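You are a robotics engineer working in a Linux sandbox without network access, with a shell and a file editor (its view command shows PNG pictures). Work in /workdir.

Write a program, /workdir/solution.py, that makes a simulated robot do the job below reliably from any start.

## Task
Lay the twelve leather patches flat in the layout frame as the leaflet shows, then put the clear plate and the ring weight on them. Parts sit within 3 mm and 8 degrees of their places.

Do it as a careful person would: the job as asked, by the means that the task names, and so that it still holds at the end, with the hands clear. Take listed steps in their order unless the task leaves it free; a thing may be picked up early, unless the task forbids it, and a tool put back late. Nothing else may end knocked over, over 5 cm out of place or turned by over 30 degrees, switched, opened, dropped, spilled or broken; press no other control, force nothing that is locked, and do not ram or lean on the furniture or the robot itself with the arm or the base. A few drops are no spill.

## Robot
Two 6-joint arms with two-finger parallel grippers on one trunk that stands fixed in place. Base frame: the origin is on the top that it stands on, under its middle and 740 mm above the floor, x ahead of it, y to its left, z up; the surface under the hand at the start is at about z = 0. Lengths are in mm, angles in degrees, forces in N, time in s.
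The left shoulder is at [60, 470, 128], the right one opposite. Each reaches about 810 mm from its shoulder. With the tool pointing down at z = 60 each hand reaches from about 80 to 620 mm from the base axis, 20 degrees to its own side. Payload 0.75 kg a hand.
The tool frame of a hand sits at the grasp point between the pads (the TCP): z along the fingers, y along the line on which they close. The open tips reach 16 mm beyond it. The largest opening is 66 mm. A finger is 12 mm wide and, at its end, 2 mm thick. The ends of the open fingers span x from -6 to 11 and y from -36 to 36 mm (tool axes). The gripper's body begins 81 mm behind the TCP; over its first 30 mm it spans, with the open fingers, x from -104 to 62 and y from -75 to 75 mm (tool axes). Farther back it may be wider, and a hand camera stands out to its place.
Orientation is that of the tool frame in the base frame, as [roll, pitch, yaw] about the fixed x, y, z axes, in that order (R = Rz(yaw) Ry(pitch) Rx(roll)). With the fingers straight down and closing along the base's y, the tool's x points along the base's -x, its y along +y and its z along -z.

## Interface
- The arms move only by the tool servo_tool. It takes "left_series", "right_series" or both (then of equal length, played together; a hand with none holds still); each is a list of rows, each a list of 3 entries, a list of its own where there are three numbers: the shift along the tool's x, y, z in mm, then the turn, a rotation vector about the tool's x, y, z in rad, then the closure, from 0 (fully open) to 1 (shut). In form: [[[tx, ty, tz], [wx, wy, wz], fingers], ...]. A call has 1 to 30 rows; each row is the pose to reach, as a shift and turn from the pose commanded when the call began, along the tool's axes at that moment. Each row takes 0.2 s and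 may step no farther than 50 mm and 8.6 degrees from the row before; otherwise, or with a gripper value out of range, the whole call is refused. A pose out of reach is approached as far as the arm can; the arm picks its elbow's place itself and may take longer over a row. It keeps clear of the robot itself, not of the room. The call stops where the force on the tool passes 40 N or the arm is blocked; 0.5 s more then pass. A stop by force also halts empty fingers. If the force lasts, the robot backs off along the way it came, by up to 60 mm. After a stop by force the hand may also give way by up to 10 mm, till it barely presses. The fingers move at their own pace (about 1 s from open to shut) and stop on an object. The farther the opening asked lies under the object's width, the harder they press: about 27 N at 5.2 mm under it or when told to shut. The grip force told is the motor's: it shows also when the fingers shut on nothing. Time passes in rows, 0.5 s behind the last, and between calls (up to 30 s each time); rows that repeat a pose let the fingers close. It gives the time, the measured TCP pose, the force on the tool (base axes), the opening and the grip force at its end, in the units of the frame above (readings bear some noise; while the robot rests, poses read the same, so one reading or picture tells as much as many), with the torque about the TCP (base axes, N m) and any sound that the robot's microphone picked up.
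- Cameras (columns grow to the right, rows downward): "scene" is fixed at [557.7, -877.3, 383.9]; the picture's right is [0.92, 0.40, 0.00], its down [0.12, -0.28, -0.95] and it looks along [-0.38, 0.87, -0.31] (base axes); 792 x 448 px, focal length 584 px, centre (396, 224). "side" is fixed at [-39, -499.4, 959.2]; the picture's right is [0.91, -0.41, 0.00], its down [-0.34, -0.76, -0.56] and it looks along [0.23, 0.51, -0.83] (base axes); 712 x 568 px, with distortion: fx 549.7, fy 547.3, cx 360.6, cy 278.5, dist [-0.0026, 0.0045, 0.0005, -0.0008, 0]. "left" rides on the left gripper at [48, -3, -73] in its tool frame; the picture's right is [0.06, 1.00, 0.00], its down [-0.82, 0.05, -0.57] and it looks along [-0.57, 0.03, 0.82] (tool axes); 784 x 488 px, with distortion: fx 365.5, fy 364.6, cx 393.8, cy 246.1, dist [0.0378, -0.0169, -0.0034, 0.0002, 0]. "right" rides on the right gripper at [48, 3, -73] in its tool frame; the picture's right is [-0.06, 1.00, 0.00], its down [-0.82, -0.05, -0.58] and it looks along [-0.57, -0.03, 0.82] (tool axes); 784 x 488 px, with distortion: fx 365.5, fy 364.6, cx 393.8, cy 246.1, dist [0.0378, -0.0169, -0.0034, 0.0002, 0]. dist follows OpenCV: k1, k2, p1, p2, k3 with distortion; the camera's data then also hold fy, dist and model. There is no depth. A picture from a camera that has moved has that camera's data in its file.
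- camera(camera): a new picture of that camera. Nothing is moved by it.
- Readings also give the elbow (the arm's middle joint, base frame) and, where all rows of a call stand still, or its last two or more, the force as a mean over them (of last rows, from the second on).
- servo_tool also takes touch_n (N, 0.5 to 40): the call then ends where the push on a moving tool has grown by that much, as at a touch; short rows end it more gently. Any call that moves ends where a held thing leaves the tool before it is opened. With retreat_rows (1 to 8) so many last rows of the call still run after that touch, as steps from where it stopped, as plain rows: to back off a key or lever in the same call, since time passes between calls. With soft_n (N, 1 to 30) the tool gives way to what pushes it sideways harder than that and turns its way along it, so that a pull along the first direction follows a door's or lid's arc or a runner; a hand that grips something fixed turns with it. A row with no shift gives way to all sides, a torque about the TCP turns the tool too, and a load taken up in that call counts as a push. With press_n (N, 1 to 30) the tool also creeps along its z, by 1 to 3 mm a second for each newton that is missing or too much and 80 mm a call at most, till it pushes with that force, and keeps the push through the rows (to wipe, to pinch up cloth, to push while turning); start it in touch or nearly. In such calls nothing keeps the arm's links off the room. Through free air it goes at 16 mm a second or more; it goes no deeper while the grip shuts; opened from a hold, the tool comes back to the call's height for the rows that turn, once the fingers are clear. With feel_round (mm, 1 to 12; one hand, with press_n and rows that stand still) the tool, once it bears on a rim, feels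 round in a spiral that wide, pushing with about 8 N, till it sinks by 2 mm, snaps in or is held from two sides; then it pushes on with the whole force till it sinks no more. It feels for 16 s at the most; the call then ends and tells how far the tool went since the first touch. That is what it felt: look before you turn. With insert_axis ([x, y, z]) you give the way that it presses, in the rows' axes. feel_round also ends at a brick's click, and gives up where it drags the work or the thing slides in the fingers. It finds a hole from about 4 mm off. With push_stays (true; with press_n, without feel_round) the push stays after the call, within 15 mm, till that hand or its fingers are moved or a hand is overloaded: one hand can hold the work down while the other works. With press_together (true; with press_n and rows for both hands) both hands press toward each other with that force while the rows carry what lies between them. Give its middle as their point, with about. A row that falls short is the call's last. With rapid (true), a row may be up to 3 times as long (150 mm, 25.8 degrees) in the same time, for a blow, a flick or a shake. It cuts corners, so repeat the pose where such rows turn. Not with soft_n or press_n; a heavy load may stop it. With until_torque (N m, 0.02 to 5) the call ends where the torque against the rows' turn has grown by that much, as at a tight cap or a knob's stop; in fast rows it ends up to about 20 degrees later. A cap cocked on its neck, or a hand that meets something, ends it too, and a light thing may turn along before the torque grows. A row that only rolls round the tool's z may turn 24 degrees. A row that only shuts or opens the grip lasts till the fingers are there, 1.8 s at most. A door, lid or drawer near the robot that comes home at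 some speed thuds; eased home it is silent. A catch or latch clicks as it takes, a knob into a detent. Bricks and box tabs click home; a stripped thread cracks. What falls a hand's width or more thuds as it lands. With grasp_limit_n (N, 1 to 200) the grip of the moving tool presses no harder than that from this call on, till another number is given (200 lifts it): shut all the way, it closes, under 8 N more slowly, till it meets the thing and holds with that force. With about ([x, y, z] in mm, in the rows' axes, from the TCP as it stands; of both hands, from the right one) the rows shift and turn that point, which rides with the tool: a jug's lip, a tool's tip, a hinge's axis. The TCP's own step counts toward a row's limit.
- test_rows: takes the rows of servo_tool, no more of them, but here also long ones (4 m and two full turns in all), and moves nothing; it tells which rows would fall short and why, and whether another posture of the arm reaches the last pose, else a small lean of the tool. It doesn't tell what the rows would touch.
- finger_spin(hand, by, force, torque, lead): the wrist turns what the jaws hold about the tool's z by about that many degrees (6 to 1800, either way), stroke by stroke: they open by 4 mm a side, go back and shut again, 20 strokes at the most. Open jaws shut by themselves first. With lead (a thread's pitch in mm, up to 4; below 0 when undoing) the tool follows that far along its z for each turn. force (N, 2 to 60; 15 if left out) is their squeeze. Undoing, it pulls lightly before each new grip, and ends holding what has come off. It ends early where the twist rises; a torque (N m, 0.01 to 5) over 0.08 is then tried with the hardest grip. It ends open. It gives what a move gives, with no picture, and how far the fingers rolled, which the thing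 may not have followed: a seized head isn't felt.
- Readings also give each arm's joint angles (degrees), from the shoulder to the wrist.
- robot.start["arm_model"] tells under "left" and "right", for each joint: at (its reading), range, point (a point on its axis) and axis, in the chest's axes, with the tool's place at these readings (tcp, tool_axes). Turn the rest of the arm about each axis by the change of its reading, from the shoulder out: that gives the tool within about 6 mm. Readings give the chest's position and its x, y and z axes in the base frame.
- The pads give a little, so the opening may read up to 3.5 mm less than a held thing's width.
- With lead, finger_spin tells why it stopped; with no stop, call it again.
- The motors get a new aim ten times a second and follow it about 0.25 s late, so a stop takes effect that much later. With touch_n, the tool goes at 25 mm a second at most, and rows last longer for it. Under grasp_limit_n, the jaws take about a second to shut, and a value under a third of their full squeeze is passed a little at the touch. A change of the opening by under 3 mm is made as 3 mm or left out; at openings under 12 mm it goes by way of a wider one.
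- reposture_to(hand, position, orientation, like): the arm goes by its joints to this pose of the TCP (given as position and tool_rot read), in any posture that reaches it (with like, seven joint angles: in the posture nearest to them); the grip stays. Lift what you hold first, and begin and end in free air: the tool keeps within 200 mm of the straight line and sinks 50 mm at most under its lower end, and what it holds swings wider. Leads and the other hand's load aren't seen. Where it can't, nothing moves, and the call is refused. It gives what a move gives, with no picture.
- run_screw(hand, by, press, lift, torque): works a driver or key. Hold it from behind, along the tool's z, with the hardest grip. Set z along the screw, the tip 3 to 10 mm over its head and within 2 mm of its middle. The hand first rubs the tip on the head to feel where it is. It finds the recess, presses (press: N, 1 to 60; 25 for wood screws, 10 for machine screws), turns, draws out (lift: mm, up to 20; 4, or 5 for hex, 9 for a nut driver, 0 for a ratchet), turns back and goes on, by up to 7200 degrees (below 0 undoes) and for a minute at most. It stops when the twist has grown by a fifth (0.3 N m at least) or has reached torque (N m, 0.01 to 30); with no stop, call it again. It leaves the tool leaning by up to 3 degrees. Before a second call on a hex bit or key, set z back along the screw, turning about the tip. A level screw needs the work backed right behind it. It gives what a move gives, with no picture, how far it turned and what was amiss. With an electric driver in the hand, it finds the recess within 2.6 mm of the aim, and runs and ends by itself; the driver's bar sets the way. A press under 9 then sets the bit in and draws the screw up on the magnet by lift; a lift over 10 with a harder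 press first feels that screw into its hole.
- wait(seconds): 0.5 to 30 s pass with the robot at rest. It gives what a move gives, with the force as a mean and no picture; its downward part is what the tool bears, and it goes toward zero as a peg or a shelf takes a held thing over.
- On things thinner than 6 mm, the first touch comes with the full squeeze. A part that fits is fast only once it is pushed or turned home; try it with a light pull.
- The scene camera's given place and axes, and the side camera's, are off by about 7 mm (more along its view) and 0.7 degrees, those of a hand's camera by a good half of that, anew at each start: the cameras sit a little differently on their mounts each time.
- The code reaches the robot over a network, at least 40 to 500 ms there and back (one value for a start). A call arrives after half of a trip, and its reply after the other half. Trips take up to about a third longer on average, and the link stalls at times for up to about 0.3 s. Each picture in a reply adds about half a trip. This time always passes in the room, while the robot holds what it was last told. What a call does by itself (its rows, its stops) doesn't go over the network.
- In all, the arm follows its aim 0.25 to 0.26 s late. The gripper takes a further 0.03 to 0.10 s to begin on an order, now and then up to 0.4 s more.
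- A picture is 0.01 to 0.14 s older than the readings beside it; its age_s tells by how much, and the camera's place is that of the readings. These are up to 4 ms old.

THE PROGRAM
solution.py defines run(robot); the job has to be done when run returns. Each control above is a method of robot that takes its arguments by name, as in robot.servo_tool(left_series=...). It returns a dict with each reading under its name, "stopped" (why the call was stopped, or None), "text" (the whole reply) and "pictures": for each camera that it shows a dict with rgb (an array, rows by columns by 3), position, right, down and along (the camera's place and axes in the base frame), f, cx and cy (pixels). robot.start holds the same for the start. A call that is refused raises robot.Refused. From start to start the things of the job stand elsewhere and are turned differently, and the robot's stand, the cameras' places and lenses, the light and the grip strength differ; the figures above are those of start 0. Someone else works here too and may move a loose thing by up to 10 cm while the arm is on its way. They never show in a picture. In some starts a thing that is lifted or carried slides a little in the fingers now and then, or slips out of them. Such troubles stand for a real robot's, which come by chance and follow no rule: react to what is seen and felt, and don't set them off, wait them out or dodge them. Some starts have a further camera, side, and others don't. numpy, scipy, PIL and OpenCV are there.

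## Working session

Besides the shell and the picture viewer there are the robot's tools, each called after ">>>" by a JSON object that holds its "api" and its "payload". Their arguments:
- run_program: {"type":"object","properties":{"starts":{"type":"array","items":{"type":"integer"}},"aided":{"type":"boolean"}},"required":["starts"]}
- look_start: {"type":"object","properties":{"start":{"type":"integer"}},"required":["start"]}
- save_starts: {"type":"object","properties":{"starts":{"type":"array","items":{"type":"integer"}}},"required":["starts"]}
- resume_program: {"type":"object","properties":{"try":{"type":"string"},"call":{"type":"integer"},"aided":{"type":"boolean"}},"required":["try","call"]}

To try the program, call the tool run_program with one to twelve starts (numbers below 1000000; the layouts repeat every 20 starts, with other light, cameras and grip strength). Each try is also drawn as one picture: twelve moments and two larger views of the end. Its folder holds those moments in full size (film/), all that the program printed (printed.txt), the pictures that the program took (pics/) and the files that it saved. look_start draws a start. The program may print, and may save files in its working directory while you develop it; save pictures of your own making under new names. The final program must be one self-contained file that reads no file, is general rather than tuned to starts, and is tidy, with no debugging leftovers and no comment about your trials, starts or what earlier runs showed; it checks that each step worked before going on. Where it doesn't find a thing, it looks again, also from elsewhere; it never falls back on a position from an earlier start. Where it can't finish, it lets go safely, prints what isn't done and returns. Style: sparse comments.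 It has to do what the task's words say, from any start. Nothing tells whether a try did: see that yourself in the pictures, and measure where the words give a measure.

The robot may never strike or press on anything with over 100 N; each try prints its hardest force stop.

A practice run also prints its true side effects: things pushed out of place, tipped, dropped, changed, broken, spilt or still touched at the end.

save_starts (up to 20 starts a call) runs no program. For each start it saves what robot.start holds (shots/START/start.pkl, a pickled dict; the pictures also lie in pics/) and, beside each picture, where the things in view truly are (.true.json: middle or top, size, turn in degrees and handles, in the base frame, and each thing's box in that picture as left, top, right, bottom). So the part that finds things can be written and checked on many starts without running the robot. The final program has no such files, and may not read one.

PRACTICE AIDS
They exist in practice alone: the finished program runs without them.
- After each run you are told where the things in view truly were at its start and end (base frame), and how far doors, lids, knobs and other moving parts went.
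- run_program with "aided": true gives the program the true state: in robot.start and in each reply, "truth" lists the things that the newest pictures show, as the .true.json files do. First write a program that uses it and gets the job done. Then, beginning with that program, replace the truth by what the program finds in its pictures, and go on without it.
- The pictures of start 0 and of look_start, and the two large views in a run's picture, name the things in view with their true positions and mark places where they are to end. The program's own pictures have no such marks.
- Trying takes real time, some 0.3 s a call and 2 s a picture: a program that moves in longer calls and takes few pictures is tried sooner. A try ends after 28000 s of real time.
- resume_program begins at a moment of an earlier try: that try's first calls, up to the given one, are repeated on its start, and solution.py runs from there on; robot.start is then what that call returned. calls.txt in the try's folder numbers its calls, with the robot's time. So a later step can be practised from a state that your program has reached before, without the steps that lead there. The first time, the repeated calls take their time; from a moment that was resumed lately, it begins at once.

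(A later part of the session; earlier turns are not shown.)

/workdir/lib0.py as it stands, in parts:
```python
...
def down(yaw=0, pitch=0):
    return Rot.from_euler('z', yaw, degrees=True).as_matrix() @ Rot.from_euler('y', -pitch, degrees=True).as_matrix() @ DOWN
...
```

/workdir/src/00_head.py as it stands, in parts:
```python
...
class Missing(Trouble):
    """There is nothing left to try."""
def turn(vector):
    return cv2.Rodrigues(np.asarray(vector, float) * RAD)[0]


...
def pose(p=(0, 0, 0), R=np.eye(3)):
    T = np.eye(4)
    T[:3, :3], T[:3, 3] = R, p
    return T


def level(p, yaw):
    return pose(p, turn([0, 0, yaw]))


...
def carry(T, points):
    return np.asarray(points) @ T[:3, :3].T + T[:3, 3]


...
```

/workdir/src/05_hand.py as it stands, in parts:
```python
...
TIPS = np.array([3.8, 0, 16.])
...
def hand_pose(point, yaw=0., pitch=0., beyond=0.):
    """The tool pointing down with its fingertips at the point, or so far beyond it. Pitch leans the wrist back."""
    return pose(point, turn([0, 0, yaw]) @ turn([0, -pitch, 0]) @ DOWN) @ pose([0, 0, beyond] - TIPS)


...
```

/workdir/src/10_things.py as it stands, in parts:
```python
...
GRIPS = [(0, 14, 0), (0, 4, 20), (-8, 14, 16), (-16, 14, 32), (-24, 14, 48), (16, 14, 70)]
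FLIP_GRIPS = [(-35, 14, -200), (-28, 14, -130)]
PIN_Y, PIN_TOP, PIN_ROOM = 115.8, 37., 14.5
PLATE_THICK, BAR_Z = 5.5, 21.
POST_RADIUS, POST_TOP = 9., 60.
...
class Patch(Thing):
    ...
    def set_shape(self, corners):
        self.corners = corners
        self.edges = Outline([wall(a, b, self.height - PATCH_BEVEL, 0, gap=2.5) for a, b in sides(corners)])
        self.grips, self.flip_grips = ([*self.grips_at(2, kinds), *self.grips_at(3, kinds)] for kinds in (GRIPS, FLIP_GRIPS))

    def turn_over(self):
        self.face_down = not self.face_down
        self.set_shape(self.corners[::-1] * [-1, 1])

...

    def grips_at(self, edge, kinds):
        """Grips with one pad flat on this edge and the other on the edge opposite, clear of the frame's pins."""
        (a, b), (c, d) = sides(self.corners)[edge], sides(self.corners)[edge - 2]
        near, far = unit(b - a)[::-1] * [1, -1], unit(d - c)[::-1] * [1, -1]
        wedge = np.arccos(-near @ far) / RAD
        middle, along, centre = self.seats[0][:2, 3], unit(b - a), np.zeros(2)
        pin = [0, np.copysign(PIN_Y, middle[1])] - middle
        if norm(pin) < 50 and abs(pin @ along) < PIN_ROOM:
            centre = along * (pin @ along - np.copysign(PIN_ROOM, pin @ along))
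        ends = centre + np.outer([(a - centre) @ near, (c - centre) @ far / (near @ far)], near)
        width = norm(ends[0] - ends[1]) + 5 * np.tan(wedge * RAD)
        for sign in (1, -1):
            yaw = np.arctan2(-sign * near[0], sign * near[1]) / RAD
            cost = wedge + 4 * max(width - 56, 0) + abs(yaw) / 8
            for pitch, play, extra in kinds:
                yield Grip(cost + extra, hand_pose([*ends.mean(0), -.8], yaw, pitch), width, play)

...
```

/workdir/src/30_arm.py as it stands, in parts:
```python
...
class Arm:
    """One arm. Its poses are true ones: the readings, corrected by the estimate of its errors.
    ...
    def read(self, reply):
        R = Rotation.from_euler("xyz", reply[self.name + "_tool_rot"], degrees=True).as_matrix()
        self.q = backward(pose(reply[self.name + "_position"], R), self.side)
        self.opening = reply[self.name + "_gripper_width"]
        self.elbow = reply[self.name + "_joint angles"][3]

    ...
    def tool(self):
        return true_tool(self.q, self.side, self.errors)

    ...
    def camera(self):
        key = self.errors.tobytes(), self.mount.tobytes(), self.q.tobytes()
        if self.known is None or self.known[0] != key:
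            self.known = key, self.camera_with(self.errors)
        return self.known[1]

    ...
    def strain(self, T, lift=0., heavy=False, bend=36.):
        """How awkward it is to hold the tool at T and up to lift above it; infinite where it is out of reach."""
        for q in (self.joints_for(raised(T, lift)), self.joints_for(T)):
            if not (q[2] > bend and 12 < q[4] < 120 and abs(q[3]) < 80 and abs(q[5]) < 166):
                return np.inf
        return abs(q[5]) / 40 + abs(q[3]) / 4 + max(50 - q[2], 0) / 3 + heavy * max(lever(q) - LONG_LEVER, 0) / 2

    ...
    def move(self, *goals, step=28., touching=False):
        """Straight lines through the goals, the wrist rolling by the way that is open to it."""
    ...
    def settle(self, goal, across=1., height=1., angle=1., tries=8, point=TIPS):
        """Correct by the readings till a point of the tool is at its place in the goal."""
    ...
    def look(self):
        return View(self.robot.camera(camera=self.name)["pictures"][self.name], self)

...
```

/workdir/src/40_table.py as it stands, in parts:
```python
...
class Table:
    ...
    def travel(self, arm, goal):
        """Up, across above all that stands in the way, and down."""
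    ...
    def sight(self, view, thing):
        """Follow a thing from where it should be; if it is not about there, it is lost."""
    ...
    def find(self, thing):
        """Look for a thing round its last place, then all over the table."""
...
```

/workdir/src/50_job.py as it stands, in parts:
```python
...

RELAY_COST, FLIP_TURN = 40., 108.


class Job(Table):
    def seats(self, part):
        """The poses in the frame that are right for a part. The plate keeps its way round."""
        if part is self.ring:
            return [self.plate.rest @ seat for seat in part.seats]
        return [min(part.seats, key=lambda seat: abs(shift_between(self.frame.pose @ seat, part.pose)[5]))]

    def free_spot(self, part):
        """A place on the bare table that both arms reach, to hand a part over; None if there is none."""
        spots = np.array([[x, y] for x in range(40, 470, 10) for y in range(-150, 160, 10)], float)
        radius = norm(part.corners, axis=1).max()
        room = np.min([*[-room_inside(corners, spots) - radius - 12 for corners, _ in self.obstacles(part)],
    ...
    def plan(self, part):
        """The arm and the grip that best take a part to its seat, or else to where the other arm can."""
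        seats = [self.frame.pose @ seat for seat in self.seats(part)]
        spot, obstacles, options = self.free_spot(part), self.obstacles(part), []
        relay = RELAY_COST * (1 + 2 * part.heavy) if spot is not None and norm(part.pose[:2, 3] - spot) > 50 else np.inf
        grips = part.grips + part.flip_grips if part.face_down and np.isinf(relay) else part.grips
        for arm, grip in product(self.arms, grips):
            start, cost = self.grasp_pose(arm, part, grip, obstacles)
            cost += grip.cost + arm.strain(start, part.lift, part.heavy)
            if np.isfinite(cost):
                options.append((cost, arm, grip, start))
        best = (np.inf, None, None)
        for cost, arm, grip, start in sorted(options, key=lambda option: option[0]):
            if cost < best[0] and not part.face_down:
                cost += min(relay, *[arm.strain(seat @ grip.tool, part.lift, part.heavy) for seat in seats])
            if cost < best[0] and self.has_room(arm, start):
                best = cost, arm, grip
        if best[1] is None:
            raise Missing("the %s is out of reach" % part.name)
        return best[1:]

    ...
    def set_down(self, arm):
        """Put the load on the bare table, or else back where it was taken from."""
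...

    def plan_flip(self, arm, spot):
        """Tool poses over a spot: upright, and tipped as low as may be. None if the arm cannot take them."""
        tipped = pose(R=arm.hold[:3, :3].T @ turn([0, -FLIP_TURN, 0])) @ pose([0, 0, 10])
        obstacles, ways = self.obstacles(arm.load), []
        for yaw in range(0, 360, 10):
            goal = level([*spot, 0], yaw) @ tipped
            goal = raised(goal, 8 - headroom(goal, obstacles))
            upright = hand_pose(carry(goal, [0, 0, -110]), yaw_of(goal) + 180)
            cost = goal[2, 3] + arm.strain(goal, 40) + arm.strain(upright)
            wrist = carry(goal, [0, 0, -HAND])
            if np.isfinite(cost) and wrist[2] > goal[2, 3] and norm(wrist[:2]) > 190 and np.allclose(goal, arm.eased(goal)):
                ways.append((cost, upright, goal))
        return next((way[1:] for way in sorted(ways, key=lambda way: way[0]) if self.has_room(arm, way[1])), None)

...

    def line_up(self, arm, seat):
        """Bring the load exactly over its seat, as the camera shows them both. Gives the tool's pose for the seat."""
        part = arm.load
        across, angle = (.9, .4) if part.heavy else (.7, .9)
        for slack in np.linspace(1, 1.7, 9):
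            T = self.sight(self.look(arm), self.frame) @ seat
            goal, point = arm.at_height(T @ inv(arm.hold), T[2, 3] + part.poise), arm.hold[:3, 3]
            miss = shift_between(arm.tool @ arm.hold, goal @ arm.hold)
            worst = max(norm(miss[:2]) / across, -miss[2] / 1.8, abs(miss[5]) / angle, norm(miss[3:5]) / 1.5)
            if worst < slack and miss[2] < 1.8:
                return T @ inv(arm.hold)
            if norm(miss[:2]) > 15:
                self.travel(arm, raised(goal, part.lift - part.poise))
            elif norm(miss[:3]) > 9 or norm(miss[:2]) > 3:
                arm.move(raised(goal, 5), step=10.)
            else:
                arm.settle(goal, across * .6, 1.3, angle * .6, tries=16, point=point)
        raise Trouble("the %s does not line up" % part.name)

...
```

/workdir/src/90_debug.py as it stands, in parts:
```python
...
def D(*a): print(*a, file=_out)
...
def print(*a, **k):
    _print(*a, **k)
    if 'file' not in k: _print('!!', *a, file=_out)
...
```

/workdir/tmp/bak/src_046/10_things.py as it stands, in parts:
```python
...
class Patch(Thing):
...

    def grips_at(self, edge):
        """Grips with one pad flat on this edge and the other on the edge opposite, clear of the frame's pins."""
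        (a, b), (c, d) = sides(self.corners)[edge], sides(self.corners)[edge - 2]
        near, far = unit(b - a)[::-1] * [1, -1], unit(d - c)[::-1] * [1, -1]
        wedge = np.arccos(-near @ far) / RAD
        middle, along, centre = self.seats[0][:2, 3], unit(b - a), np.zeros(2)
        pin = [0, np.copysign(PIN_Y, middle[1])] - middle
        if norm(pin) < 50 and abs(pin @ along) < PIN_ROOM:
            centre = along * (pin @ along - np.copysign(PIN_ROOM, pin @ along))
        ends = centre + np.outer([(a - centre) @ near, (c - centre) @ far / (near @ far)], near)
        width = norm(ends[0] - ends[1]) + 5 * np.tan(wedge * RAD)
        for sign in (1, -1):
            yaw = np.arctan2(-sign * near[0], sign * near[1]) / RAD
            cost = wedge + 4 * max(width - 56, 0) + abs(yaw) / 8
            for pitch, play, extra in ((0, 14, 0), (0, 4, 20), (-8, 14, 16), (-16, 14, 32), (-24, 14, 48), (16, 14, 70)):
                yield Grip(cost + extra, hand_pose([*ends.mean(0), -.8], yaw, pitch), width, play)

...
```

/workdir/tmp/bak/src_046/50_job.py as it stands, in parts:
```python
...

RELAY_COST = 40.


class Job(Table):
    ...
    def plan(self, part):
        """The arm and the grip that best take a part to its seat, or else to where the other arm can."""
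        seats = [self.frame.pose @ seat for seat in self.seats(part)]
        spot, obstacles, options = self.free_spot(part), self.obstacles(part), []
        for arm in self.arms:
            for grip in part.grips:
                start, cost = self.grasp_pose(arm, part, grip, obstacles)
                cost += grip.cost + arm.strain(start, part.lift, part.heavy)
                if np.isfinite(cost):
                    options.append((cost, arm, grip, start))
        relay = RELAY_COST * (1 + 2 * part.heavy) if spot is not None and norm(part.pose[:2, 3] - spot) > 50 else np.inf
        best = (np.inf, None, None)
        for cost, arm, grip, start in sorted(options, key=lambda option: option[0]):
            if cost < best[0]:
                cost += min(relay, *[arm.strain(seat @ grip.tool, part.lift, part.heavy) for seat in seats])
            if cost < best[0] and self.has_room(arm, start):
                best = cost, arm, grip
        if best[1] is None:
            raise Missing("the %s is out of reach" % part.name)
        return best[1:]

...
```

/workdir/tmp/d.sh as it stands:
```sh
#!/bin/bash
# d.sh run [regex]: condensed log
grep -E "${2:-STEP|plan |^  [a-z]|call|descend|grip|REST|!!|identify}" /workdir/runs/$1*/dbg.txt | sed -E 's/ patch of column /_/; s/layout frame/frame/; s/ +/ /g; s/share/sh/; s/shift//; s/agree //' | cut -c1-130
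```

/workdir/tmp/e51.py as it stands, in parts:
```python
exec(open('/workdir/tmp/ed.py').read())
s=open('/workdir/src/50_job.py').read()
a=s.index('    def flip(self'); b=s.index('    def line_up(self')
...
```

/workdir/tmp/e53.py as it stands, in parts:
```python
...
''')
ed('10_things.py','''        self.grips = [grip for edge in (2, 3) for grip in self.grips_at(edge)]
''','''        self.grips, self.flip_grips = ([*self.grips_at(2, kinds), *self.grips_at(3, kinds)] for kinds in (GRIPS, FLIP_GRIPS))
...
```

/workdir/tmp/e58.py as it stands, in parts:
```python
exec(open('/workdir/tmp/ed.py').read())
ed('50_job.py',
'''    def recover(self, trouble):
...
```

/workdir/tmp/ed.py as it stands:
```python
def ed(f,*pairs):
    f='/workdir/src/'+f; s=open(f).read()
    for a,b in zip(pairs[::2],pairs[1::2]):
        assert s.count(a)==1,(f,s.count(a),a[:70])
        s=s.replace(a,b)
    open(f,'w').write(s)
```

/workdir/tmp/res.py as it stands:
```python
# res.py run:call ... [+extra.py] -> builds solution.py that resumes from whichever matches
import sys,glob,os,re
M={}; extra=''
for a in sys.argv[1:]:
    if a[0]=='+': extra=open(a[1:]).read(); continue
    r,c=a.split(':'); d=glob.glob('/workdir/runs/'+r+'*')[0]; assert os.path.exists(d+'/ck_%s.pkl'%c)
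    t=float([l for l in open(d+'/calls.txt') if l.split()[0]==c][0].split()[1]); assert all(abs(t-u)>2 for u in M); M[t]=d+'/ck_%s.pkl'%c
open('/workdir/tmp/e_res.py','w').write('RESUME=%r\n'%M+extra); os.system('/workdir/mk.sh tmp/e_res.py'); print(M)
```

View /workdir/tmp/a.jpg

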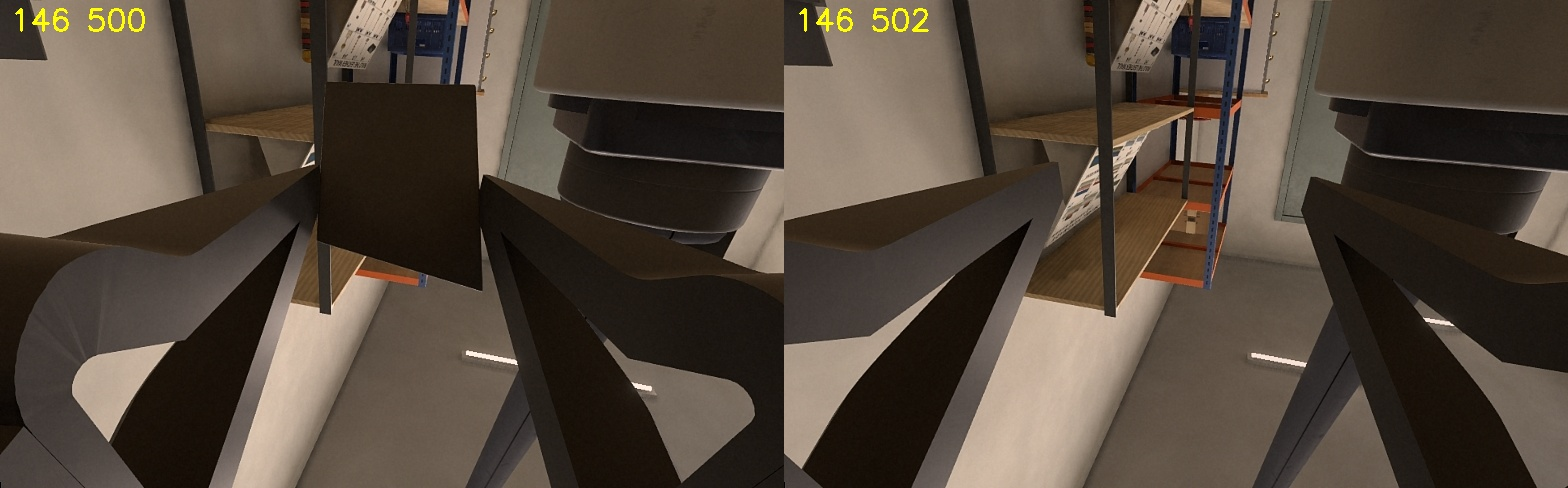

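```bash
cd /workdir && cp -r src tmp/bak/src_057 && cat > tmp/e59.py <<'EOF'
exec(open('/workdir/tmp/ed.py').read())
import re
s=open('/workdir/src/50_job.py').read()
old=s[s.index('    def plan_flip'):s.index('    def line_up')]
ed('50_job.py', old, '''    def over_post(self, ahead, above):
        return hand_pose(carry(self.plate.pose, [0, 0, POST_TOP]) + [ahead, 0, above])

    def flip(self, arm):
        """Turn a patch face up between loose fingers, by stroking it over the plate's post, and put it down."""
        patch = arm.load
        if self.plate.lost:
            self.find(self.plate)
        if np.isfinite(arm.strain(self.over_post(40, 35))):
            self.travel(arm, self.over_post(-40, 35))
            self.sight(self.look(arm), self.plate)
            arm.grip(0, grasp_limit_n=3)
            for stroke in FLIP_STROKES:
                arm.move(self.over_post(*stroke[0]), step=12.)
                arm.settle(self.over_post(*stroke[0]))
                arm.move(*[self.over_post(*point) for point in stroke[1:]], step=5.)
            patch.turn_over()
            over = turn([0, 180, 0])
            arm.hold = pose([2 * TIPS[0], 0, 2 * TIPS[2] - 6], over) @ arm.hold @ pose([0, 0, patch.height], over)
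        self.set_down(arm)
        patch.lost = True

''',
'''RELAY_COST, FLIP_TURN = 40., 108.''','''RELAY_COST = 40.
# The fingertips' ways round the head of the post, as (ahead, above): to tip a patch up, and to sweep it over.
FLIP_STROKES = [[(-15, 12), (-15, -13), (-15, 32)], [(38, 32), (38, 5), (-25, 5), (-25, 20)]]''',
'''        grips = part.grips + part.flip_grips if part.face_down and np.isinf(relay) else part.grips
        for arm, grip in product(self.arms, grips):''','''        for arm, grip in product(self.arms, part.grips):''',
'''            if cost < best[0] and not part.face_down:
                cost += min(relay, *[arm.strain(seat @ grip.tool, part.lift, part.heavy) for seat in seats])''',
'''            if cost < best[0]:
                ends = [self.over_post(40, 0)] if part.face_down else [seat @ grip.tool for seat in seats]
                cost += min(relay, *[arm.strain(T, part.lift, part.heavy) for T in ends])''')
ed('10_things.py','''FLIP_GRIPS = [(-35, 14, -200), (-28, 14, -130)]
''','',
'''        self.grips, self.flip_grips = ([*self.grips_at(2, kinds), *self.grips_at(3, kinds)] for kinds in (GRIPS, FLIP_GRIPS))''',
'''        self.grips = [*self.grips_at(2), *self.grips_at(3)]''',
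'def grips_at(self, edge, kinds):','def grips_at(self, edge):','in kinds:','in GRIPS:')
EOF
python tmp/e59.py; cat > tmp/fl.py <<'EOF'

# stop after the part in trouble has been laid
_bring = Job.bring
def _b(self, part):
    todo = part.rest is None
    _bring(self, part)
    if todo: raise Missing('practice ends')
Job.bring = _b
def _tp(arm, what):
    d = arm.robot.camera(camera=arm.name); tip = arm.tool[:3, 3]
    D('!! FLIP', what, arm.robot.n, carry(arm.tool, TIPS).round(), arm.opening, [(t['centre'], t['tilt']) for t in d['truth'] if ('leather' in t['name'] or 'plate' in t['name']) and norm(t['centre'][:2] - tip[:2]) < 45])
_g = Arm.move
def _move(self, *a, **k):
    f = sys._getframe(1).f_code.co_name == 'flip'
    _g(self, *a, **k)
    if f: _tp(self, 'move')
Arm.move = _move
_st = Job.step; _n = [0]
def _s(self, part):
    _n[0] += 1
    if _n[0] > 14: raise Missing('enough')
    _st(self, part)
Job.step = _s
EOF
python tmp/res.py 053_start146:464 053_start149:501 053_start148:184 +tmp/fl.py
```

```text
{662.1: '/workdir/runs/053_start146/ck_464.pkl', 616.6: '/workdir/runs/053_start149/ck_501.pkl', 250.4: '/workdir/runs/053_start148/ck_184.pkl'}
```

>>> {"api": "resume_program", "payload": {"try": "runs/053_start146", "call": 464, "aided": true}}

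```text
start 146: the program ran to its end; ended at 768 s after 84 calls; force stops 0; side effects: none; picture: runs/058_start146/film.png
truly, at the start (base frame, mm): layout frame middle [240.0, 54.0, 19.0], turned -95.0 degrees; leather patch middle [188.0, -255.0, 19.0], turned -77.0 degrees; leather patch middle [201.0, 261.0, 19.0], turned -103.0 degrees; leather patch middle [259.0, -251.0, 19.0], turned -80.0 degrees; leather patch middle [281.0, 348.0, 19.0], turned -97.0 degrees; leather patch middle [252.0, -163.0, 19.0], turned -71.0 degrees; leather patch middle [203.0, 436.0, 19.0], turned -100.0 degrees; leather patch middle [270.0, -334.0, 19.0], turned -81.0 degrees; leather patch middle [278.0, 264.0, 19.0], turned -80.0 degrees; leather patch middle [278.0, 435.0, 19.0], turned -105.0 degrees; leather patch middle [181.0, -170.0, 19.0], turned -78.0 degrees; leather patch middle [192.0, -341.0, 19.0], turned -89.0 degrees; leather patch middle [200.0, 352.0, 19.0], turned -81.0 degrees; pressing plate middle [403.0, 346.0, 51.0], turned -91.0 degrees; ring weight middle [342.0, -158.0, 25.0], turned -21.0 degrees; patch board middle [321.0, 348.0, 11.0], turned -91.0 degrees
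truly, at the end (base frame, mm): layout frame middle [240.0, 54.0, 19.0], turned -95.0 degrees; leather patch middle [203.0, 133.0, 18.0], turned -96.0 degrees; leather patch middle [246.0, 131.0, 18.0], turned -95.0 degrees; leather patch middle [290.0, 130.0, 18.0], turned -96.0 degrees; leather patch middle [203.0, 83.0, 18.0], turned -94.0 degrees; leather patch middle [246.0, 80.0, 18.0], turned -95.0 degrees; leather patch middle [289.0, 76.0, 18.0], turned -94.0 degrees; leather patch middle [192.0, 31.0, 18.0], turned -95.0 degrees; leather patch middle [233.0, 28.0, 18.0], turned -95.0 degrees; leather patch middle [275.0, 24.0, 18.0], turned -96.0 degrees; leather patch middle [181.0, -170.0, 19.0], turned -78.0 degrees; leather patch middle [192.0, -341.0, 19.0], turned -89.0 degrees; leather patch middle [218.0, 350.0, 18.0], turned -94.0 degrees; pressing plate middle [404.0, 346.0, 51.0], turned -91.0 degrees; ring weight middle [342.0, -158.0, 25.0], turned -21.0 degrees; patch board middle [321.0, 347.0, 11.0], turned -91.0 degrees
stopped: practice ends
not done: black patch of column 4, grey patch of column 4, red patch of column 4, clear plate, ring weight
cpu 4 s {'STAGED': 0, 'again': 0, ' nudge': 0, ' flip': 1}
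```

```bash
cd /workdir && tmp/d.sh 058_start146 "FLIP|plan |  flip|call .*stop|grip 0|again|REST|set_down|  find" | head -30
```

```text
 plan left cost 9 width 43.2 play 14 tilt 0 yaw -4 at [89.66 79.29 0. 0. 0. -5.69]
 grip 0 -> 42.6
 flip left
 grip 0 -> 42.9
!! FLIP move 492 [389. 340. 97.] 42.9 [([390.0, 345.0, 95.0], 180), ([403.0, 346.0, 51.0], 0)]
!! FLIP move 497 [387. 340. 115.] 43.6 [([388.0, 346.0, 117.0], 135), ([404.0, 346.0, 51.0], 0)]
!! FLIP move 499 [442. 340. 113.] 43.6 [([442.0, 347.0, 115.0], 135), ([404.0, 346.0, 51.0], 0)]
!! FLIP move 503 [380. 340. 104.] 42.9 [([391.0, 346.0, 111.0], 35), ([404.0, 346.0, 51.0], 0)]
 set_down left
 find black_3
 plan right cost 9 width 43.2 play 14 tilt 0 yaw -5 at [102.1 79.38 0.85 0.59 -0.4 -0.76]
 grip 0 -> 42.2
 REST black_3 True [-0.5 0.13 -0.01 0. 0.01 -0.75] 0.5 TRUTH tilt 0 z [16.0, 21.0]
```

>>> {"api": "resume_program", "payload": {"try": "runs/053_start149", "call": 501, "aided": true}}

```text
start 149: the program ran to its end; ended at 1046 s after 342 calls; force stops 0; side effects: none; picture: runs/059_start149/film.png
truly, at the start (base frame, mm): layout frame middle [336.0, 72.0, 19.0], turned -90.0 degrees; leather patch middle [234.0, -233.0, 19.0], turned -83.0 degrees; leather patch middle [247.0, 263.0, 19.0], turned -102.0 degrees; leather patch middle [304.0, -236.0, 19.0], turned -86.0 degrees; leather patch middle [325.0, 351.0, 19.0], turned -96.0 degrees; leather patch middle [307.0, -148.0, 19.0], turned -77.0 degrees; leather patch middle [245.0, 438.0, 19.0], turned -99.0 degrees; leather patch middle [307.0, -320.0, 19.0], turned -87.0 degrees; leather patch middle [324.0, 267.0, 19.0], turned -79.0 degrees; leather patch middle [320.0, 438.0, 19.0], turned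 -104.0 degrees; leather patch middle [235.0, -148.0, 19.0], turned -84.0 degrees; leather patch middle [228.0, -319.0, 19.0], turned -95.0 degrees; leather patch middle [244.0, 353.0, 19.0], turned -80.0 degrees; pressing plate middle [447.0, 352.0, 51.0], turned -90.0 degrees; ring weight middle [446.0, -184.0, 25.0], turned 6.0 degrees; patch board middle [365.0, 352.0, 11.0], turned -90.0 degrees
truly, at the end (base frame, mm): layout frame middle [336.0, 71.0, 19.0], turned -90.0 degrees; leather patch middle [293.0, 147.0, 18.0], turned -90.0 degrees; leather patch middle [335.0, 149.0, 18.0], turned -90.0 degrees; leather patch middle [379.0, 151.0, 18.0], turned -90.0 degrees; leather patch middle [297.0, 97.0, 18.0], turned -90.0 degrees; leather patch middle [341.0, 97.0, 18.0], turned -90.0 degrees; leather patch middle [383.0, 98.0, 18.0], turned -90.0 degrees; leather patch middle [290.0, 43.0, 18.0], turned -91.0 degrees; leather patch middle [331.0, 44.0, 18.0], turned -90.0 degrees; leather patch middle [374.0, 43.0, 18.0], turned -91.0 degrees; leather patch middle [368.0, 350.0, 42.0], turned -96.0 degrees; leather patch middle [228.0, -319.0, 19.0], turned -95.0 degrees; leather patch middle [244.0, 353.0, 19.0], turned -80.0 degrees; pressing plate middle [356.0, 342.0, 49.0], turned -88.0 degrees; ring weight middle [446.0, -184.0, 25.0], turned 6.0 degrees; patch board middle [349.0, -237.0, 9.0], turned -91.0 degrees
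stopped: the black patch of column 4 is not to be found
not done: black patch of column 4, grey patch of column 4, red patch of column 4, clear plate, ring weight
cpu 108 s {'STAGED': 0, 'again': 3, ' nudge': 0, ' flip': 5}
```

>>> {"api": "resume_program", "payload": {"try": "runs/053_start148", "call": 184, "aided": true}}

```text
start 148: the program ran to its end; ended at 771 s after 339 calls; force stops 0; side effects: none; picture: runs/060_start148/film.png
truly, at the start (base frame, mm): layout frame middle [291.0, 62.0, 19.0], turned -95.0 degrees; leather patch middle [233.0, -232.0, 19.0], turned -87.0 degrees; leather patch middle [247.0, 263.0, 19.0], turned -102.0 degrees; leather patch middle [303.0, -239.0, 19.0], turned -90.0 degrees; leather patch middle [325.0, 351.0, 19.0], turned -96.0 degrees; leather patch middle [311.0, -152.0, 19.0], turned -81.0 degrees; leather patch middle [245.0, 438.0, 19.0], turned -99.0 degrees; leather patch middle [300.0, -324.0, 19.0], turned -91.0 degrees; leather patch middle [324.0, 267.0, 19.0], turned -79.0 degrees; leather patch middle [320.0, 438.0, 19.0], turned -104.0 degrees; leather patch middle [240.0, -147.0, 19.0], turned -88.0 degrees; leather patch middle [222.0, -317.0, 19.0], turned -99.0 degrees; leather patch middle [244.0, 353.0, 19.0], turned -80.0 degrees; pressing plate middle [447.0, 352.0, 51.0], turned -90.0 degrees; ring weight middle [374.0, -364.0, 25.0], turned -139.0 degrees; patch board middle [347.0, -243.0, 9.0], turned -95.0 degrees
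truly, at the end (base frame, mm): layout frame middle [291.0, 62.0, 19.0], turned -95.0 degrees; leather patch middle [254.0, 142.0, 18.0], turned -96.0 degrees; leather patch middle [297.0, 140.0, 18.0], turned -96.0 degrees; leather patch middle [342.0, 138.0, 18.0], turned -95.0 degrees; leather patch middle [348.0, 337.0, 41.0], turned -100.0 degrees; leather patch middle [311.0, -152.0, 19.0], turned -81.0 degrees; leather patch middle [237.0, 436.0, 19.0], turned -88.0 degrees; leather patch middle [300.0, -324.0, 19.0], turned -91.0 degrees; leather patch middle [258.0, 274.0, 30.0], turned -88.0 degrees; leather patch middle [285.0, 424.0, 11.0], turned -87.0 degrees; leather patch middle [240.0, -147.0, 19.0], turned -88.0 degrees; leather patch middle [222.0, -317.0, 19.0], turned -99.0 degrees; leather patch middle [238.0, 354.0, 19.0], turned -89.0 degrees; pressing plate middle [328.0, 343.0, 48.0], turned -89.0 degrees; ring weight middle [374.0, -364.0, 25.0], turned -139.0 degrees; patch board middle [347.0, -243.0, 9.0], turned -95.0 degrees
stopped: the red patch of column 2 is not to be found
not done: red patch of column 2, black patch of column 2, grey patch of column 2, brown patch of column 3, red patch of column 3, black patch of column 3, black patch of column 4, grey patch of column 4, red patch of column 4, clear plate, ring weight
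cpu 186 s {'STAGED': 0, 'again': 3, ' nudge': 0, ' flip': 5}
```

```bash
cd /workdir && for r in 059 060; do tmp/d.sh $r "FLIP|plan |  flip|call .*stop|grip 0|again|REST|set_down|  find" | head -30; done
```

```text
 plan left cost 4 width 45.3 play 14 tilt 0 yaw 0 at [160.02 29.12 0. 0. 0. 14.07]
 grip 0 -> 44.4
 flip left
 grip 0 -> 44.9
!! FLIP move 529 [439. 346. 92.] 44.9 [([432.0, 352.0, 94.0], 179), ([447.0, 352.0, 51.0], 0)]
!! FLIP move 532 [437. 346. 114.] 44.9 [([428.0, 352.0, 117.0], 141), ([447.0, 352.0, 51.0], 0)]
!! FLIP move 534 [489. 348. 112.] 44.9 [([481.0, 354.0, 115.0], 141)]
!! FLIP move 538 [427. 345. 102.] 44.9 [([419.0, 350.0, 106.0], 147), ([404.0, 346.0, 51.0], 0)]
 set_down left
 find black_4
 plan left cost 4 width 45.3 play 14 tilt 0 yaw 0 at [160.62 29.33 0.92 -0.15 0.53 1.86]
 grip 0 -> 44.4
 flip left
!! again (call 576): the clear plate is not where it was
 flip left
 find clear plate
 grip 0 -> 44.9
!! FLIP move 599 [396. 341. 94.] 44.9 [([389.0, 346.0, 96.0], 180), ([404.0, 346.0, 51.0], 0)]
!! FLIP move 603 [394. 340. 113.] 44.9 [([385.0, 345.0, 117.0], 138), ([404.0, 346.0, 51.0], 0)]
!! FLIP move 605 [446. 342. 111.] 44.9 [([437.0, 347.0, 114.0], 138)]
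!! FLIP move 609 [384. 339. 102.] 44.9 [([375.0, 344.0, 105.0], 139), ([358.0, 343.0, 49.0], 3)]
 set_down left
 find black_4
 plan left cost 4 width 45.3 play 14 tilt 0 yaw 0 at [159.23 29.82 1.84 -0.05 -0.07 1.66]
 grip 0 -> 44.4
 flip left
!! again (call 645): the clear plate is not where it was
 flip left
 find clear plate
 grip 0 -> 44.4
 plan left cost 11 width 44.2 play 14 tilt 0 yaw 5 at [120.59 60.11 0. 0. 0. -4.96]
 grip 0 -> 43.4
 flip left
 grip 0 -> 43.7
!! FLIP move 212 [425. 353. 93.] 43.7 [([431.0, 352.0, 95.0], 179), ([447.0, 352.0, 51.0], 0)]
!! FLIP move 214 [424. 354. 113.] 43.7 [([428.0, 353.0, 117.0], 138), ([447.0, 352.0, 51.0], 0)]
!! FLIP move 216 [477. 354. 111.] 43.7 [([481.0, 352.0, 116.0], 137), ([447.0, 352.0, 51.0], 0)]
!! FLIP move 219 [415. 353. 101.] 43.7 [([419.0, 352.0, 105.0], 144), ([401.0, 348.0, 51.0], 0)]
 set_down left
 find red_2
 plan left cost 11 width 44.2 play 14 tilt 0 yaw 5 at [121.2 58.53 2.66 -0.06 1.07 -11.04]
 grip 0 -> 43.4
 flip left
!! again (call 253): the clear plate is not where it was
 flip left
 find clear plate
 grip 0 -> 43.7
!! FLIP move 275 [380. 349. 93.] 43.7 [([385.0, 348.0, 94.0], 180), ([401.0, 348.0, 51.0], 0)]
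!! FLIP move 279 [380. 351. 114.] 43.7 [([383.0, 350.0, 117.0], 135), ([401.0, 348.0, 51.0], 0)]
!! FLIP move 281 [432. 351. 112.] 43.7 [([436.0, 349.0, 115.0], 136), ([401.0, 348.0, 51.0], 0)]
!! FLIP move 284 [370. 350. 101.] 43.7 [([373.0, 349.0, 104.0], 125), ([353.0, 345.0, 49.0], 3)]
 set_down left
 find red_2
 plan left cost 11 width 44.2 play 14 tilt 0 yaw 5 at [120. 60.51 3.07 0.21 1.09 -13.17]
 grip 0 -> 43.4
 flip left
!! again (call 321): the clear plate is not where it was
 flip left
 find clear plate
 grip 0 -> 43.7
```

```bash
cd /workdir && cat > tmp/e60.py <<'EOF'
exec(open('/workdir/tmp/ed.py').read())
ed('50_job.py',
'''# The fingertips' ways round the head of the post, as (ahead, above): to tip a patch up, and to sweep it over.
FLIP_STROKES = [[(-15, 12), (-15, -13), (-15, 32)], [(38, 32), (38, 5), (-25, 5), (-25, 20)]]''',
'''# The fingertips' way round the head of the post, as (ahead, above): it tips a patch upright, then sweeps it over.
FLIP_WAY = [(-15, 12), (-15, -22), (-15, 32), (30, 32), (30, 5), (-25, 5)]''',
'''            for stroke in FLIP_STROKES:
                arm.move(self.over_post(*stroke[0]), step=12.)
                arm.settle(self.over_post(*stroke[0]))
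                arm.move(*[self.over_post(*point) for point in stroke[1:]], step=5.)
''','''            for point in FLIP_WAY:
                arm.move(self.over_post(*point), step=6.)
                arm.settle(self.over_post(*point), 1.5, 1.5, 3, tries=4)
''')
EOF
python tmp/e60.py; sed -i 's/if _n\[0\] > 14/if _n[0] > 7/' tmp/fl.py; python tmp/res.py 053_start146:464 053_start149:501 053_start148:184 +tmp/fl.py
```

```text
{662.1: '/workdir/runs/053_start146/ck_464.pkl', 616.6: '/workdir/runs/053_start149/ck_501.pkl', 250.4: '/workdir/runs/053_start148/ck_184.pkl'}
```

>>> {"api": "resume_program", "payload": {"try": "runs/053_start149", "call": 501, "aided": true}}

```text
start 149: the program ran to its end; ended at 794 s after 157 calls; force stops 0; side effects: none; picture: runs/061_start149/film.png
truly, at the start (base frame, mm): layout frame middle [336.0, 72.0, 19.0], turned -90.0 degrees; leather patch middle [234.0, -233.0, 19.0], turned -83.0 degrees; leather patch middle [247.0, 263.0, 19.0], turned -102.0 degrees; leather patch middle [304.0, -236.0, 19.0], turned -86.0 degrees; leather patch middle [325.0, 351.0, 19.0], turned -96.0 degrees; leather patch middle [307.0, -148.0, 19.0], turned -77.0 degrees; leather patch middle [245.0, 438.0, 19.0], turned -99.0 degrees; leather patch middle [307.0, -320.0, 19.0], turned -87.0 degrees; leather patch middle [324.0, 267.0, 19.0], turned -79.0 degrees; leather patch middle [320.0, 438.0, 19.0], turned -104.0 degrees; leather patch middle [235.0, -148.0, 19.0], turned -84.0 degrees; leather patch middle [228.0, -319.0, 19.0], turned -95.0 degrees; leather patch middle [244.0, 353.0, 19.0], turned -80.0 degrees; pressing plate middle [447.0, 352.0, 51.0], turned -90.0 degrees; ring weight middle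 [446.0, -184.0, 25.0], turned 6.0 degrees; patch board middle [365.0, 352.0, 11.0], turned -90.0 degrees
truly, at the end (base frame, mm): layout frame middle [336.0, 70.0, 19.0], turned -90.0 degrees; leather patch middle [293.0, 147.0, 18.0], turned -90.0 degrees; leather patch middle [335.0, 149.0, 18.0], turned -90.0 degrees; leather patch middle [379.0, 151.0, 18.0], turned -90.0 degrees; leather patch middle [297.0, 97.0, 18.0], turned -90.0 degrees; leather patch middle [341.0, 97.0, 18.0], turned -90.0 degrees; leather patch middle [383.0, 97.0, 18.0], turned -90.0 degrees; leather patch middle [290.0, 43.0, 18.0], turned -91.0 degrees; leather patch middle [331.0, 44.0, 18.0], turned -90.0 degrees; leather patch middle [374.0, 43.0, 18.0], turned -91.0 degrees; leather patch middle [170.0, 33.0, 2.0], turned -92.0 degrees; leather patch middle [228.0, -319.0, 19.0], turned -95.0 degrees; leather patch middle [237.0, 355.0, 19.0], turned -94.0 degrees; pressing plate middle [324.0, 316.0, 50.0], turned -94.0 degrees; ring weight middle [446.0, -184.0, 25.0], turned 6.0 degrees; patch board middle [365.0, 352.0, 11.0], turned -90.0 degrees
stopped: enough
not done: black patch of column 4, grey patch of column 4, red patch of column 4, clear plate, ring weight
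cpu 16 s {'STAGED': 0, 'again': 2, ' nudge': 0, ' flip': 3}
```

```bash
cd /workdir && for r in 061; do tmp/d.sh $r "FLIP|plan |  flip|call .*stop|again|REST|set_down|  find" | head -22; done
```

```text
 plan left cost 4 width 45.3 play 14 tilt 0 yaw 0 at [160.02 29.12 0. 0. 0. 14.07]
 flip left
!! FLIP move 530 [438. 346. 93.] 44.9 [([432.0, 352.0, 94.0], 180), ([447.0, 352.0, 51.0], 0)]
!! FLIP move 532 [437. 347. 58.] 44.9 [([428.0, 353.0, 63.0], 118), ([447.0, 352.0, 51.0], 0)]
!! FLIP move 534 [437. 345. 114.] 44.9 [([428.0, 351.0, 119.0], 118), ([447.0, 352.0, 51.0], 0)]
!! FLIP move 536 [482. 347. 112.] 44.9 [([473.0, 353.0, 116.0], 118), ([447.0, 352.0, 51.0], 0)]
!! FLIP move 538 [482. 345. 85.] 44.9 [([472.0, 351.0, 90.0], 117), ([447.0, 352.0, 51.0], 0)]
!! FLIP move 540 [428. 345. 86.] 44.9 [([418.0, 351.0, 92.0], 113), ([402.0, 348.0, 52.0], 3)]
 set_down left
 find black_4
 plan left cost 4 width 45.3 play 14 tilt 0 yaw 0 at [161.94 31.17 1.88 -0.21 0.76 1.26]
 flip left
!! again (call 577): the clear plate is not where it was
 flip left
 find clear plate
!! FLIP move 632 [363. 301. 96.] 44.9 [([356.0, 306.0, 98.0], 178), ([369.0, 310.0, 50.0], 1)]
!! FLIP move 637 [357. 306. 57.] 44.9 [([348.0, 311.0, 60.0], 119), ([369.0, 310.0, 50.0], 1)]
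!! FLIP move 639 [359. 305. 115.] 44.9 [([349.0, 310.0, 119.0], 119), ([369.0, 310.0, 50.0], 1)]
!! FLIP move 643 [403. 305. 113.] 44.9 [([394.0, 310.0, 116.0], 119), ([369.0, 310.0, 50.0], 1)]
!! FLIP move 645 [403. 306. 86.] 44.9 [([394.0, 311.0, 89.0], 118), ([369.0, 310.0, 50.0], 1)]
!! FLIP move 647 [349. 303. 86.] 44.9 [([338.0, 308.0, 89.0], 102), ([324.0, 316.0, 50.0], 3)]
 set_down left
```

```bash
cd /workdir && python - <<'EOF'
import pickle
log=pickle.load(open('/workdir/runs/061_start149/log.pkl','rb'))
for i in range(518,542):
    l=log[i]
    if l[0]=='servo_tool': print(i,l[1].get('grasp_limit_n'),l[2]['left_gripper_width'],l[2]['left_gripper_force'],end=' | ')
EOF
```

```text
518 None 58.6 0.6 | 519 None 58.6 0.0 | 520 None 58.8 1.1 | 521 None 59.0 1.5 | 522 None 58.8 1.1 | 523 12 44.4 10.7 | 524 None 44.4 11.2 | 525 None 44.4 11.2 | 526 None 44.4 11.3 | 528 3 44.9 4.1 | 529 None 44.9 3.4 | 531 None 44.9 4.0 | 533 None 44.9 3.8 | 535 None 44.9 4.5 | 537 None 44.9 4.1 | 539 None 44.9 4.4 | 
```

```bash
cd /workdir && cat > tmp/e61.py <<'EOF'
exec(open('/workdir/tmp/ed.py').read())
s=open('/workdir/src/50_job.py').read()
ed('50_job.py', s[s.index('    def over_post'):s.index('    def line_up')], '''    def flip(self, arm):
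        """Tip a patch that is face down beyond upright on the plate's post. Put down so, it sinks face up."""
        patch = arm.load
        if self.plate.lost:
            self.find(self.plate)
        ways = [[level([0, 0, POST_TOP], yaw) @ hand_pose([ahead, 0, above], 0, pitch) for ahead, above, pitch in FLIP_WAY]
                for yaw in range(0, 360, 30)]
        costs = [sum(arm.strain(self.plate.pose @ T) for T in way) for way in ways]
        if np.isfinite(min(costs)):
            way = ways[np.argmin(costs)]
            self.travel(arm, self.plate.pose @ way[0])
            self.sight(self.look(arm), self.plate)
            arm.grip(0, grasp_limit_n=4)
            for T in way[1:]:
                arm.move(self.plate.pose @ T, step=6.)
                arm.settle(self.plate.pose @ T, 1.5, 1.5, 3, tries=4)
            patch.turn_over()
            arm.hold = inv(hand_pose([0, 0, 5], 0, 35))
        self.set_down(arm)
        patch.lost = True

''', s[s.index("# The fingertips' way"):s.index('\n\n\nclass Job')],
'''# The hand's way at the head of the post to turn a patch over, as (ahead, above, pitch).
FLIP_WAY = [(30, 40, 0), (-15, 15, 0), (-15, -2, 0), (-15, -2, -45), (-15, -24, -45), (-18, 50, -45)]''',
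'''                ends = [self.over_post(40, 0)] if part.face_down else [seat @ grip.tool for seat in seats]
''','''                ends = [hand_pose(self.plate.pose[:3, 3])] if part.face_down else [seat @ grip.tool for seat in seats]
''')
EOF
python tmp/e61.py; python tmp/res.py 053_start146:464 053_start149:501 053_start148:184 +tmp/fl.py
```

```text
{662.1: '/workdir/runs/053_start146/ck_464.pkl', 616.6: '/workdir/runs/053_start149/ck_501.pkl', 250.4: '/workdir/runs/053_start148/ck_184.pkl'}
```

>>> {"api": "resume_program", "payload": {"try": "runs/053_start149", "call": 501, "aided": true}}

```text
start 149: the program ran to its end; ended at 927 s after 208 calls; force stops 0; side effects: none; picture: runs/062_start149/film.png
truly, at the start (base frame, mm): layout frame middle [336.0, 72.0, 19.0], turned -90.0 degrees; leather patch middle [234.0, -233.0, 19.0], turned -83.0 degrees; leather patch middle [247.0, 263.0, 19.0], turned -102.0 degrees; leather patch middle [304.0, -236.0, 19.0], turned -86.0 degrees; leather patch middle [325.0, 351.0, 19.0], turned -96.0 degrees; leather patch middle [307.0, -148.0, 19.0], turned -77.0 degrees; leather patch middle [245.0, 438.0, 19.0], turned -99.0 degrees; leather patch middle [307.0, -320.0, 19.0], turned -87.0 degrees; leather patch middle [324.0, 267.0, 19.0], turned -79.0 degrees; leather patch middle [320.0, 438.0, 19.0], turned -104.0 degrees; leather patch middle [235.0, -148.0, 19.0], turned -84.0 degrees; leather patch middle [228.0, -319.0, 19.0], turned -95.0 degrees; leather patch middle [244.0, 353.0, 19.0], turned -80.0 degrees; pressing plate middle [447.0, 352.0, 51.0], turned -90.0 degrees; ring weight middle [446.0, -184.0, 25.0], turned 6.0 degrees; patch board middle [365.0,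 352.0, 11.0], turned -90.0 degrees
truly, at the end (base frame, mm): layout frame middle [336.0, 71.0, 19.0], turned -90.0 degrees; leather patch middle [293.0, 147.0, 18.0], turned -90.0 degrees; leather patch middle [335.0, 149.0, 18.0], turned -90.0 degrees; leather patch middle [379.0, 151.0, 18.0], turned -90.0 degrees; leather patch middle [297.0, 97.0, 18.0], turned -90.0 degrees; leather patch middle [341.0, 97.0, 18.0], turned -90.0 degrees; leather patch middle [383.0, 98.0, 18.0], turned -90.0 degrees; leather patch middle [290.0, 43.0, 18.0], turned -91.0 degrees; leather patch middle [331.0, 44.0, 18.0], turned -90.0 degrees; leather patch middle [374.0, 43.0, 18.0], turned -91.0 degrees; leather patch middle [415.0, 356.0, 43.0], turned -41.0 degrees; leather patch middle [228.0, -319.0, 19.0], turned -95.0 degrees; leather patch middle [244.0, 353.0, 19.0], turned -80.0 degrees; pressing plate middle [446.0, 353.0, 51.0], turned -90.0 degrees; ring weight middle [446.0, -184.0, 25.0], turned 6.0 degrees; patch board middle [349.0, -237.0, 9.0], turned -91.0 degrees
stopped: the black patch of column 4 is not to be found
not done: black patch of column 4, grey patch of column 4, red patch of column 4, clear plate, ring weight
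cpu 120 s {'STAGED': 0, 'again': 1, ' nudge': 0, ' flip': 1}
```

```bash
cd /workdir && for r in 062; do tmp/d.sh $r "FLIP|plan |  flip|call .*stop|again|REST|set_down|  find" | head -22; done
```

```text
 plan left cost 4 width 45.3 play 14 tilt 0 yaw 0 at [160.02 29.12 0. 0. 0. 14.07]
 flip left
!! FLIP move 530 [438. 338. 96.] 44.9 [([431.0, 342.0, 97.0], 179), ([447.0, 352.0, 51.0], 0)]
!! FLIP move 533 [439. 340. 78.] 44.9 [([431.0, 344.0, 80.0], 163), ([447.0, 352.0, 51.0], 0)]
!! FLIP move 535 [440. 341. 79.] 44.9 [([435.0, 347.0, 85.0], 176), ([447.0, 352.0, 51.0], 0)]
 [call 539] stopped in row 4 (left hand): the held thing left the tool; the commanded pose is now the measured one
!! again (call 539): left arm: stopped in row 4 (left hand): the held thing left the tool; the commanded pose is now the measured 
 find black_4
```

```bash
cd /workdir && cat > tmp/e62.py <<'EOF'
exec(open('/workdir/tmp/ed.py').read())
ed('50_job.py', '''FLIP_WAY = [(30, 40, 0), (-15, 15, 0), (-15, -2, 0), (-15, -2, -45), (-15, -24, -45), (-18, 50, -45)]''',
'''FLIP_WAY = [(30, 40, 0), (-16, 15, -10), (-16, -24, -10), (-18, 50, -10)]''',
'arm.hold = inv(hand_pose([0, 0, 5], 0, 35))','arm.hold = inv(hand_pose([0, 0, 14], 0, 48))')
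EOF
python tmp/e62.py; cat >> tmp/fl.py <<'EOF'
_rel = Job.release
def _r(self, arm, play):
    if sys._getframe(1).f_code.co_name == 'set_down': _tp(arm, 'release')
    _rel(self, arm, play)
Job.release = _r
_fi = Job.find
def _f(self, thing):
    global TOUR
    TOUR = [(200, 200)]
    _fi(self, thing)
Job.find = _f
EOF
python tmp/res.py 053_start146:464 053_start149:501 053_start148:184 +tmp/fl.py
```

```text
{662.1: '/workdir/runs/053_start146/ck_464.pkl', 616.6: '/workdir/runs/053_start149/ck_501.pkl', 250.4: '/workdir/runs/053_start148/ck_184.pkl'}
```

>>> {"api": "resume_program", "payload": {"try": "runs/053_start149", "call": 501, "aided": true}}

```text
start 149: the program ran to its end; ended at 714 s after 85 calls; force stops 0; side effects: none; picture: runs/063_start149/film.png
truly, at the start (base frame, mm): layout frame middle [336.0, 72.0, 19.0], turned -90.0 degrees; leather patch middle [234.0, -233.0, 19.0], turned -83.0 degrees; leather patch middle [247.0, 263.0, 19.0], turned -102.0 degrees; leather patch middle [304.0, -236.0, 19.0], turned -86.0 degrees; leather patch middle [325.0, 351.0, 19.0], turned -96.0 degrees; leather patch middle [307.0, -148.0, 19.0], turned -77.0 degrees; leather patch middle [245.0, 438.0, 19.0], turned -99.0 degrees; leather patch middle [307.0, -320.0, 19.0], turned -87.0 degrees; leather patch middle [324.0, 267.0, 19.0], turned -79.0 degrees; leather patch middle [320.0, 438.0, 19.0], turned -104.0 degrees; leather patch middle [235.0, -148.0, 19.0], turned -84.0 degrees; leather patch middle [228.0, -319.0, 19.0], turned -95.0 degrees; leather patch middle [244.0, 353.0, 19.0], turned -80.0 degrees; pressing plate middle [447.0, 352.0, 51.0], turned -90.0 degrees; ring weight middle [446.0, -184.0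, 25.0], turned 6.0 degrees; patch board middle [365.0, 352.0, 11.0], turned -90.0 degrees
truly, at the end (base frame, mm): layout frame middle [336.0, 71.0, 19.0], turned -90.0 degrees; leather patch middle [293.0, 147.0, 18.0], turned -90.0 degrees; leather patch middle [335.0, 149.0, 18.0], turned -90.0 degrees; leather patch middle [379.0, 151.0, 18.0], turned -90.0 degrees; leather patch middle [297.0, 97.0, 18.0], turned -90.0 degrees; leather patch middle [341.0, 97.0, 18.0], turned -90.0 degrees; leather patch middle [383.0, 98.0, 18.0], turned -90.0 degrees; leather patch middle [290.0, 43.0, 18.0], turned -91.0 degrees; leather patch middle [331.0, 44.0, 18.0], turned -90.0 degrees; leather patch middle [374.0, 43.0, 18.0], turned -91.0 degrees; leather patch middle [293.0, -9.0, 18.0], turned -89.0 degrees; leather patch middle [228.0, -319.0, 19.0], turned -95.0 degrees; leather patch middle [244.0, 353.0, 19.0], turned -80.0 degrees; pressing plate middle [447.0, 352.0, 51.0], turned -90.0 degrees; ring weight middle [446.0, -184.0, 25.0], turned 6.0 degrees; patch board middle [365.0, 352.0, 11.0], turned -90.0 degrees
stopped: practice ends
not done: grey patch of column 4, red patch of column 4, clear plate, ring weight
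cpu 6 s {'STAGED': 0, 'again': 0, ' nudge': 0, ' flip': 1}
```

```bash
cd /workdir && for r in 063; do tmp/d.sh $r "FLIP|plan |  flip|call .*stop|again|REST|set_down|  find" | head -22; done
```

```text
 plan left cost 4 width 45.3 play 14 tilt 0 yaw 0 at [160.02 29.12 0. 0. 0. 14.07]
 flip left
!! FLIP move 529 [435. 346. 97.] 44.9 [([429.0, 351.0, 99.0], 170), ([447.0, 352.0, 51.0], 0)]
!! FLIP move 531 [437. 347. 56.] 44.9 [([428.0, 352.0, 61.0], 115), ([447.0, 352.0, 51.0], 0)]
!! FLIP move 533 [435. 347. 131.] 44.9 [([426.0, 353.0, 136.0], 115), ([447.0, 352.0, 51.0], 0)]
 set_down left
!! FLIP release 544 [159. 28. 18.] 45.6 [([150.0, 34.0, 18.0], 50)]
 find black_4
 plan right cost 4 width 45.3 play 14 tilt 0 yaw 4 at [143.4 32.92 -0.43 0.74 1.21 -11.62]
 REST black_4 True [-0.63 0.08 -0.01 -0. 0.01 0.84] 0.66 TRUTH tilt 0 z [16.0, 21.0]
```

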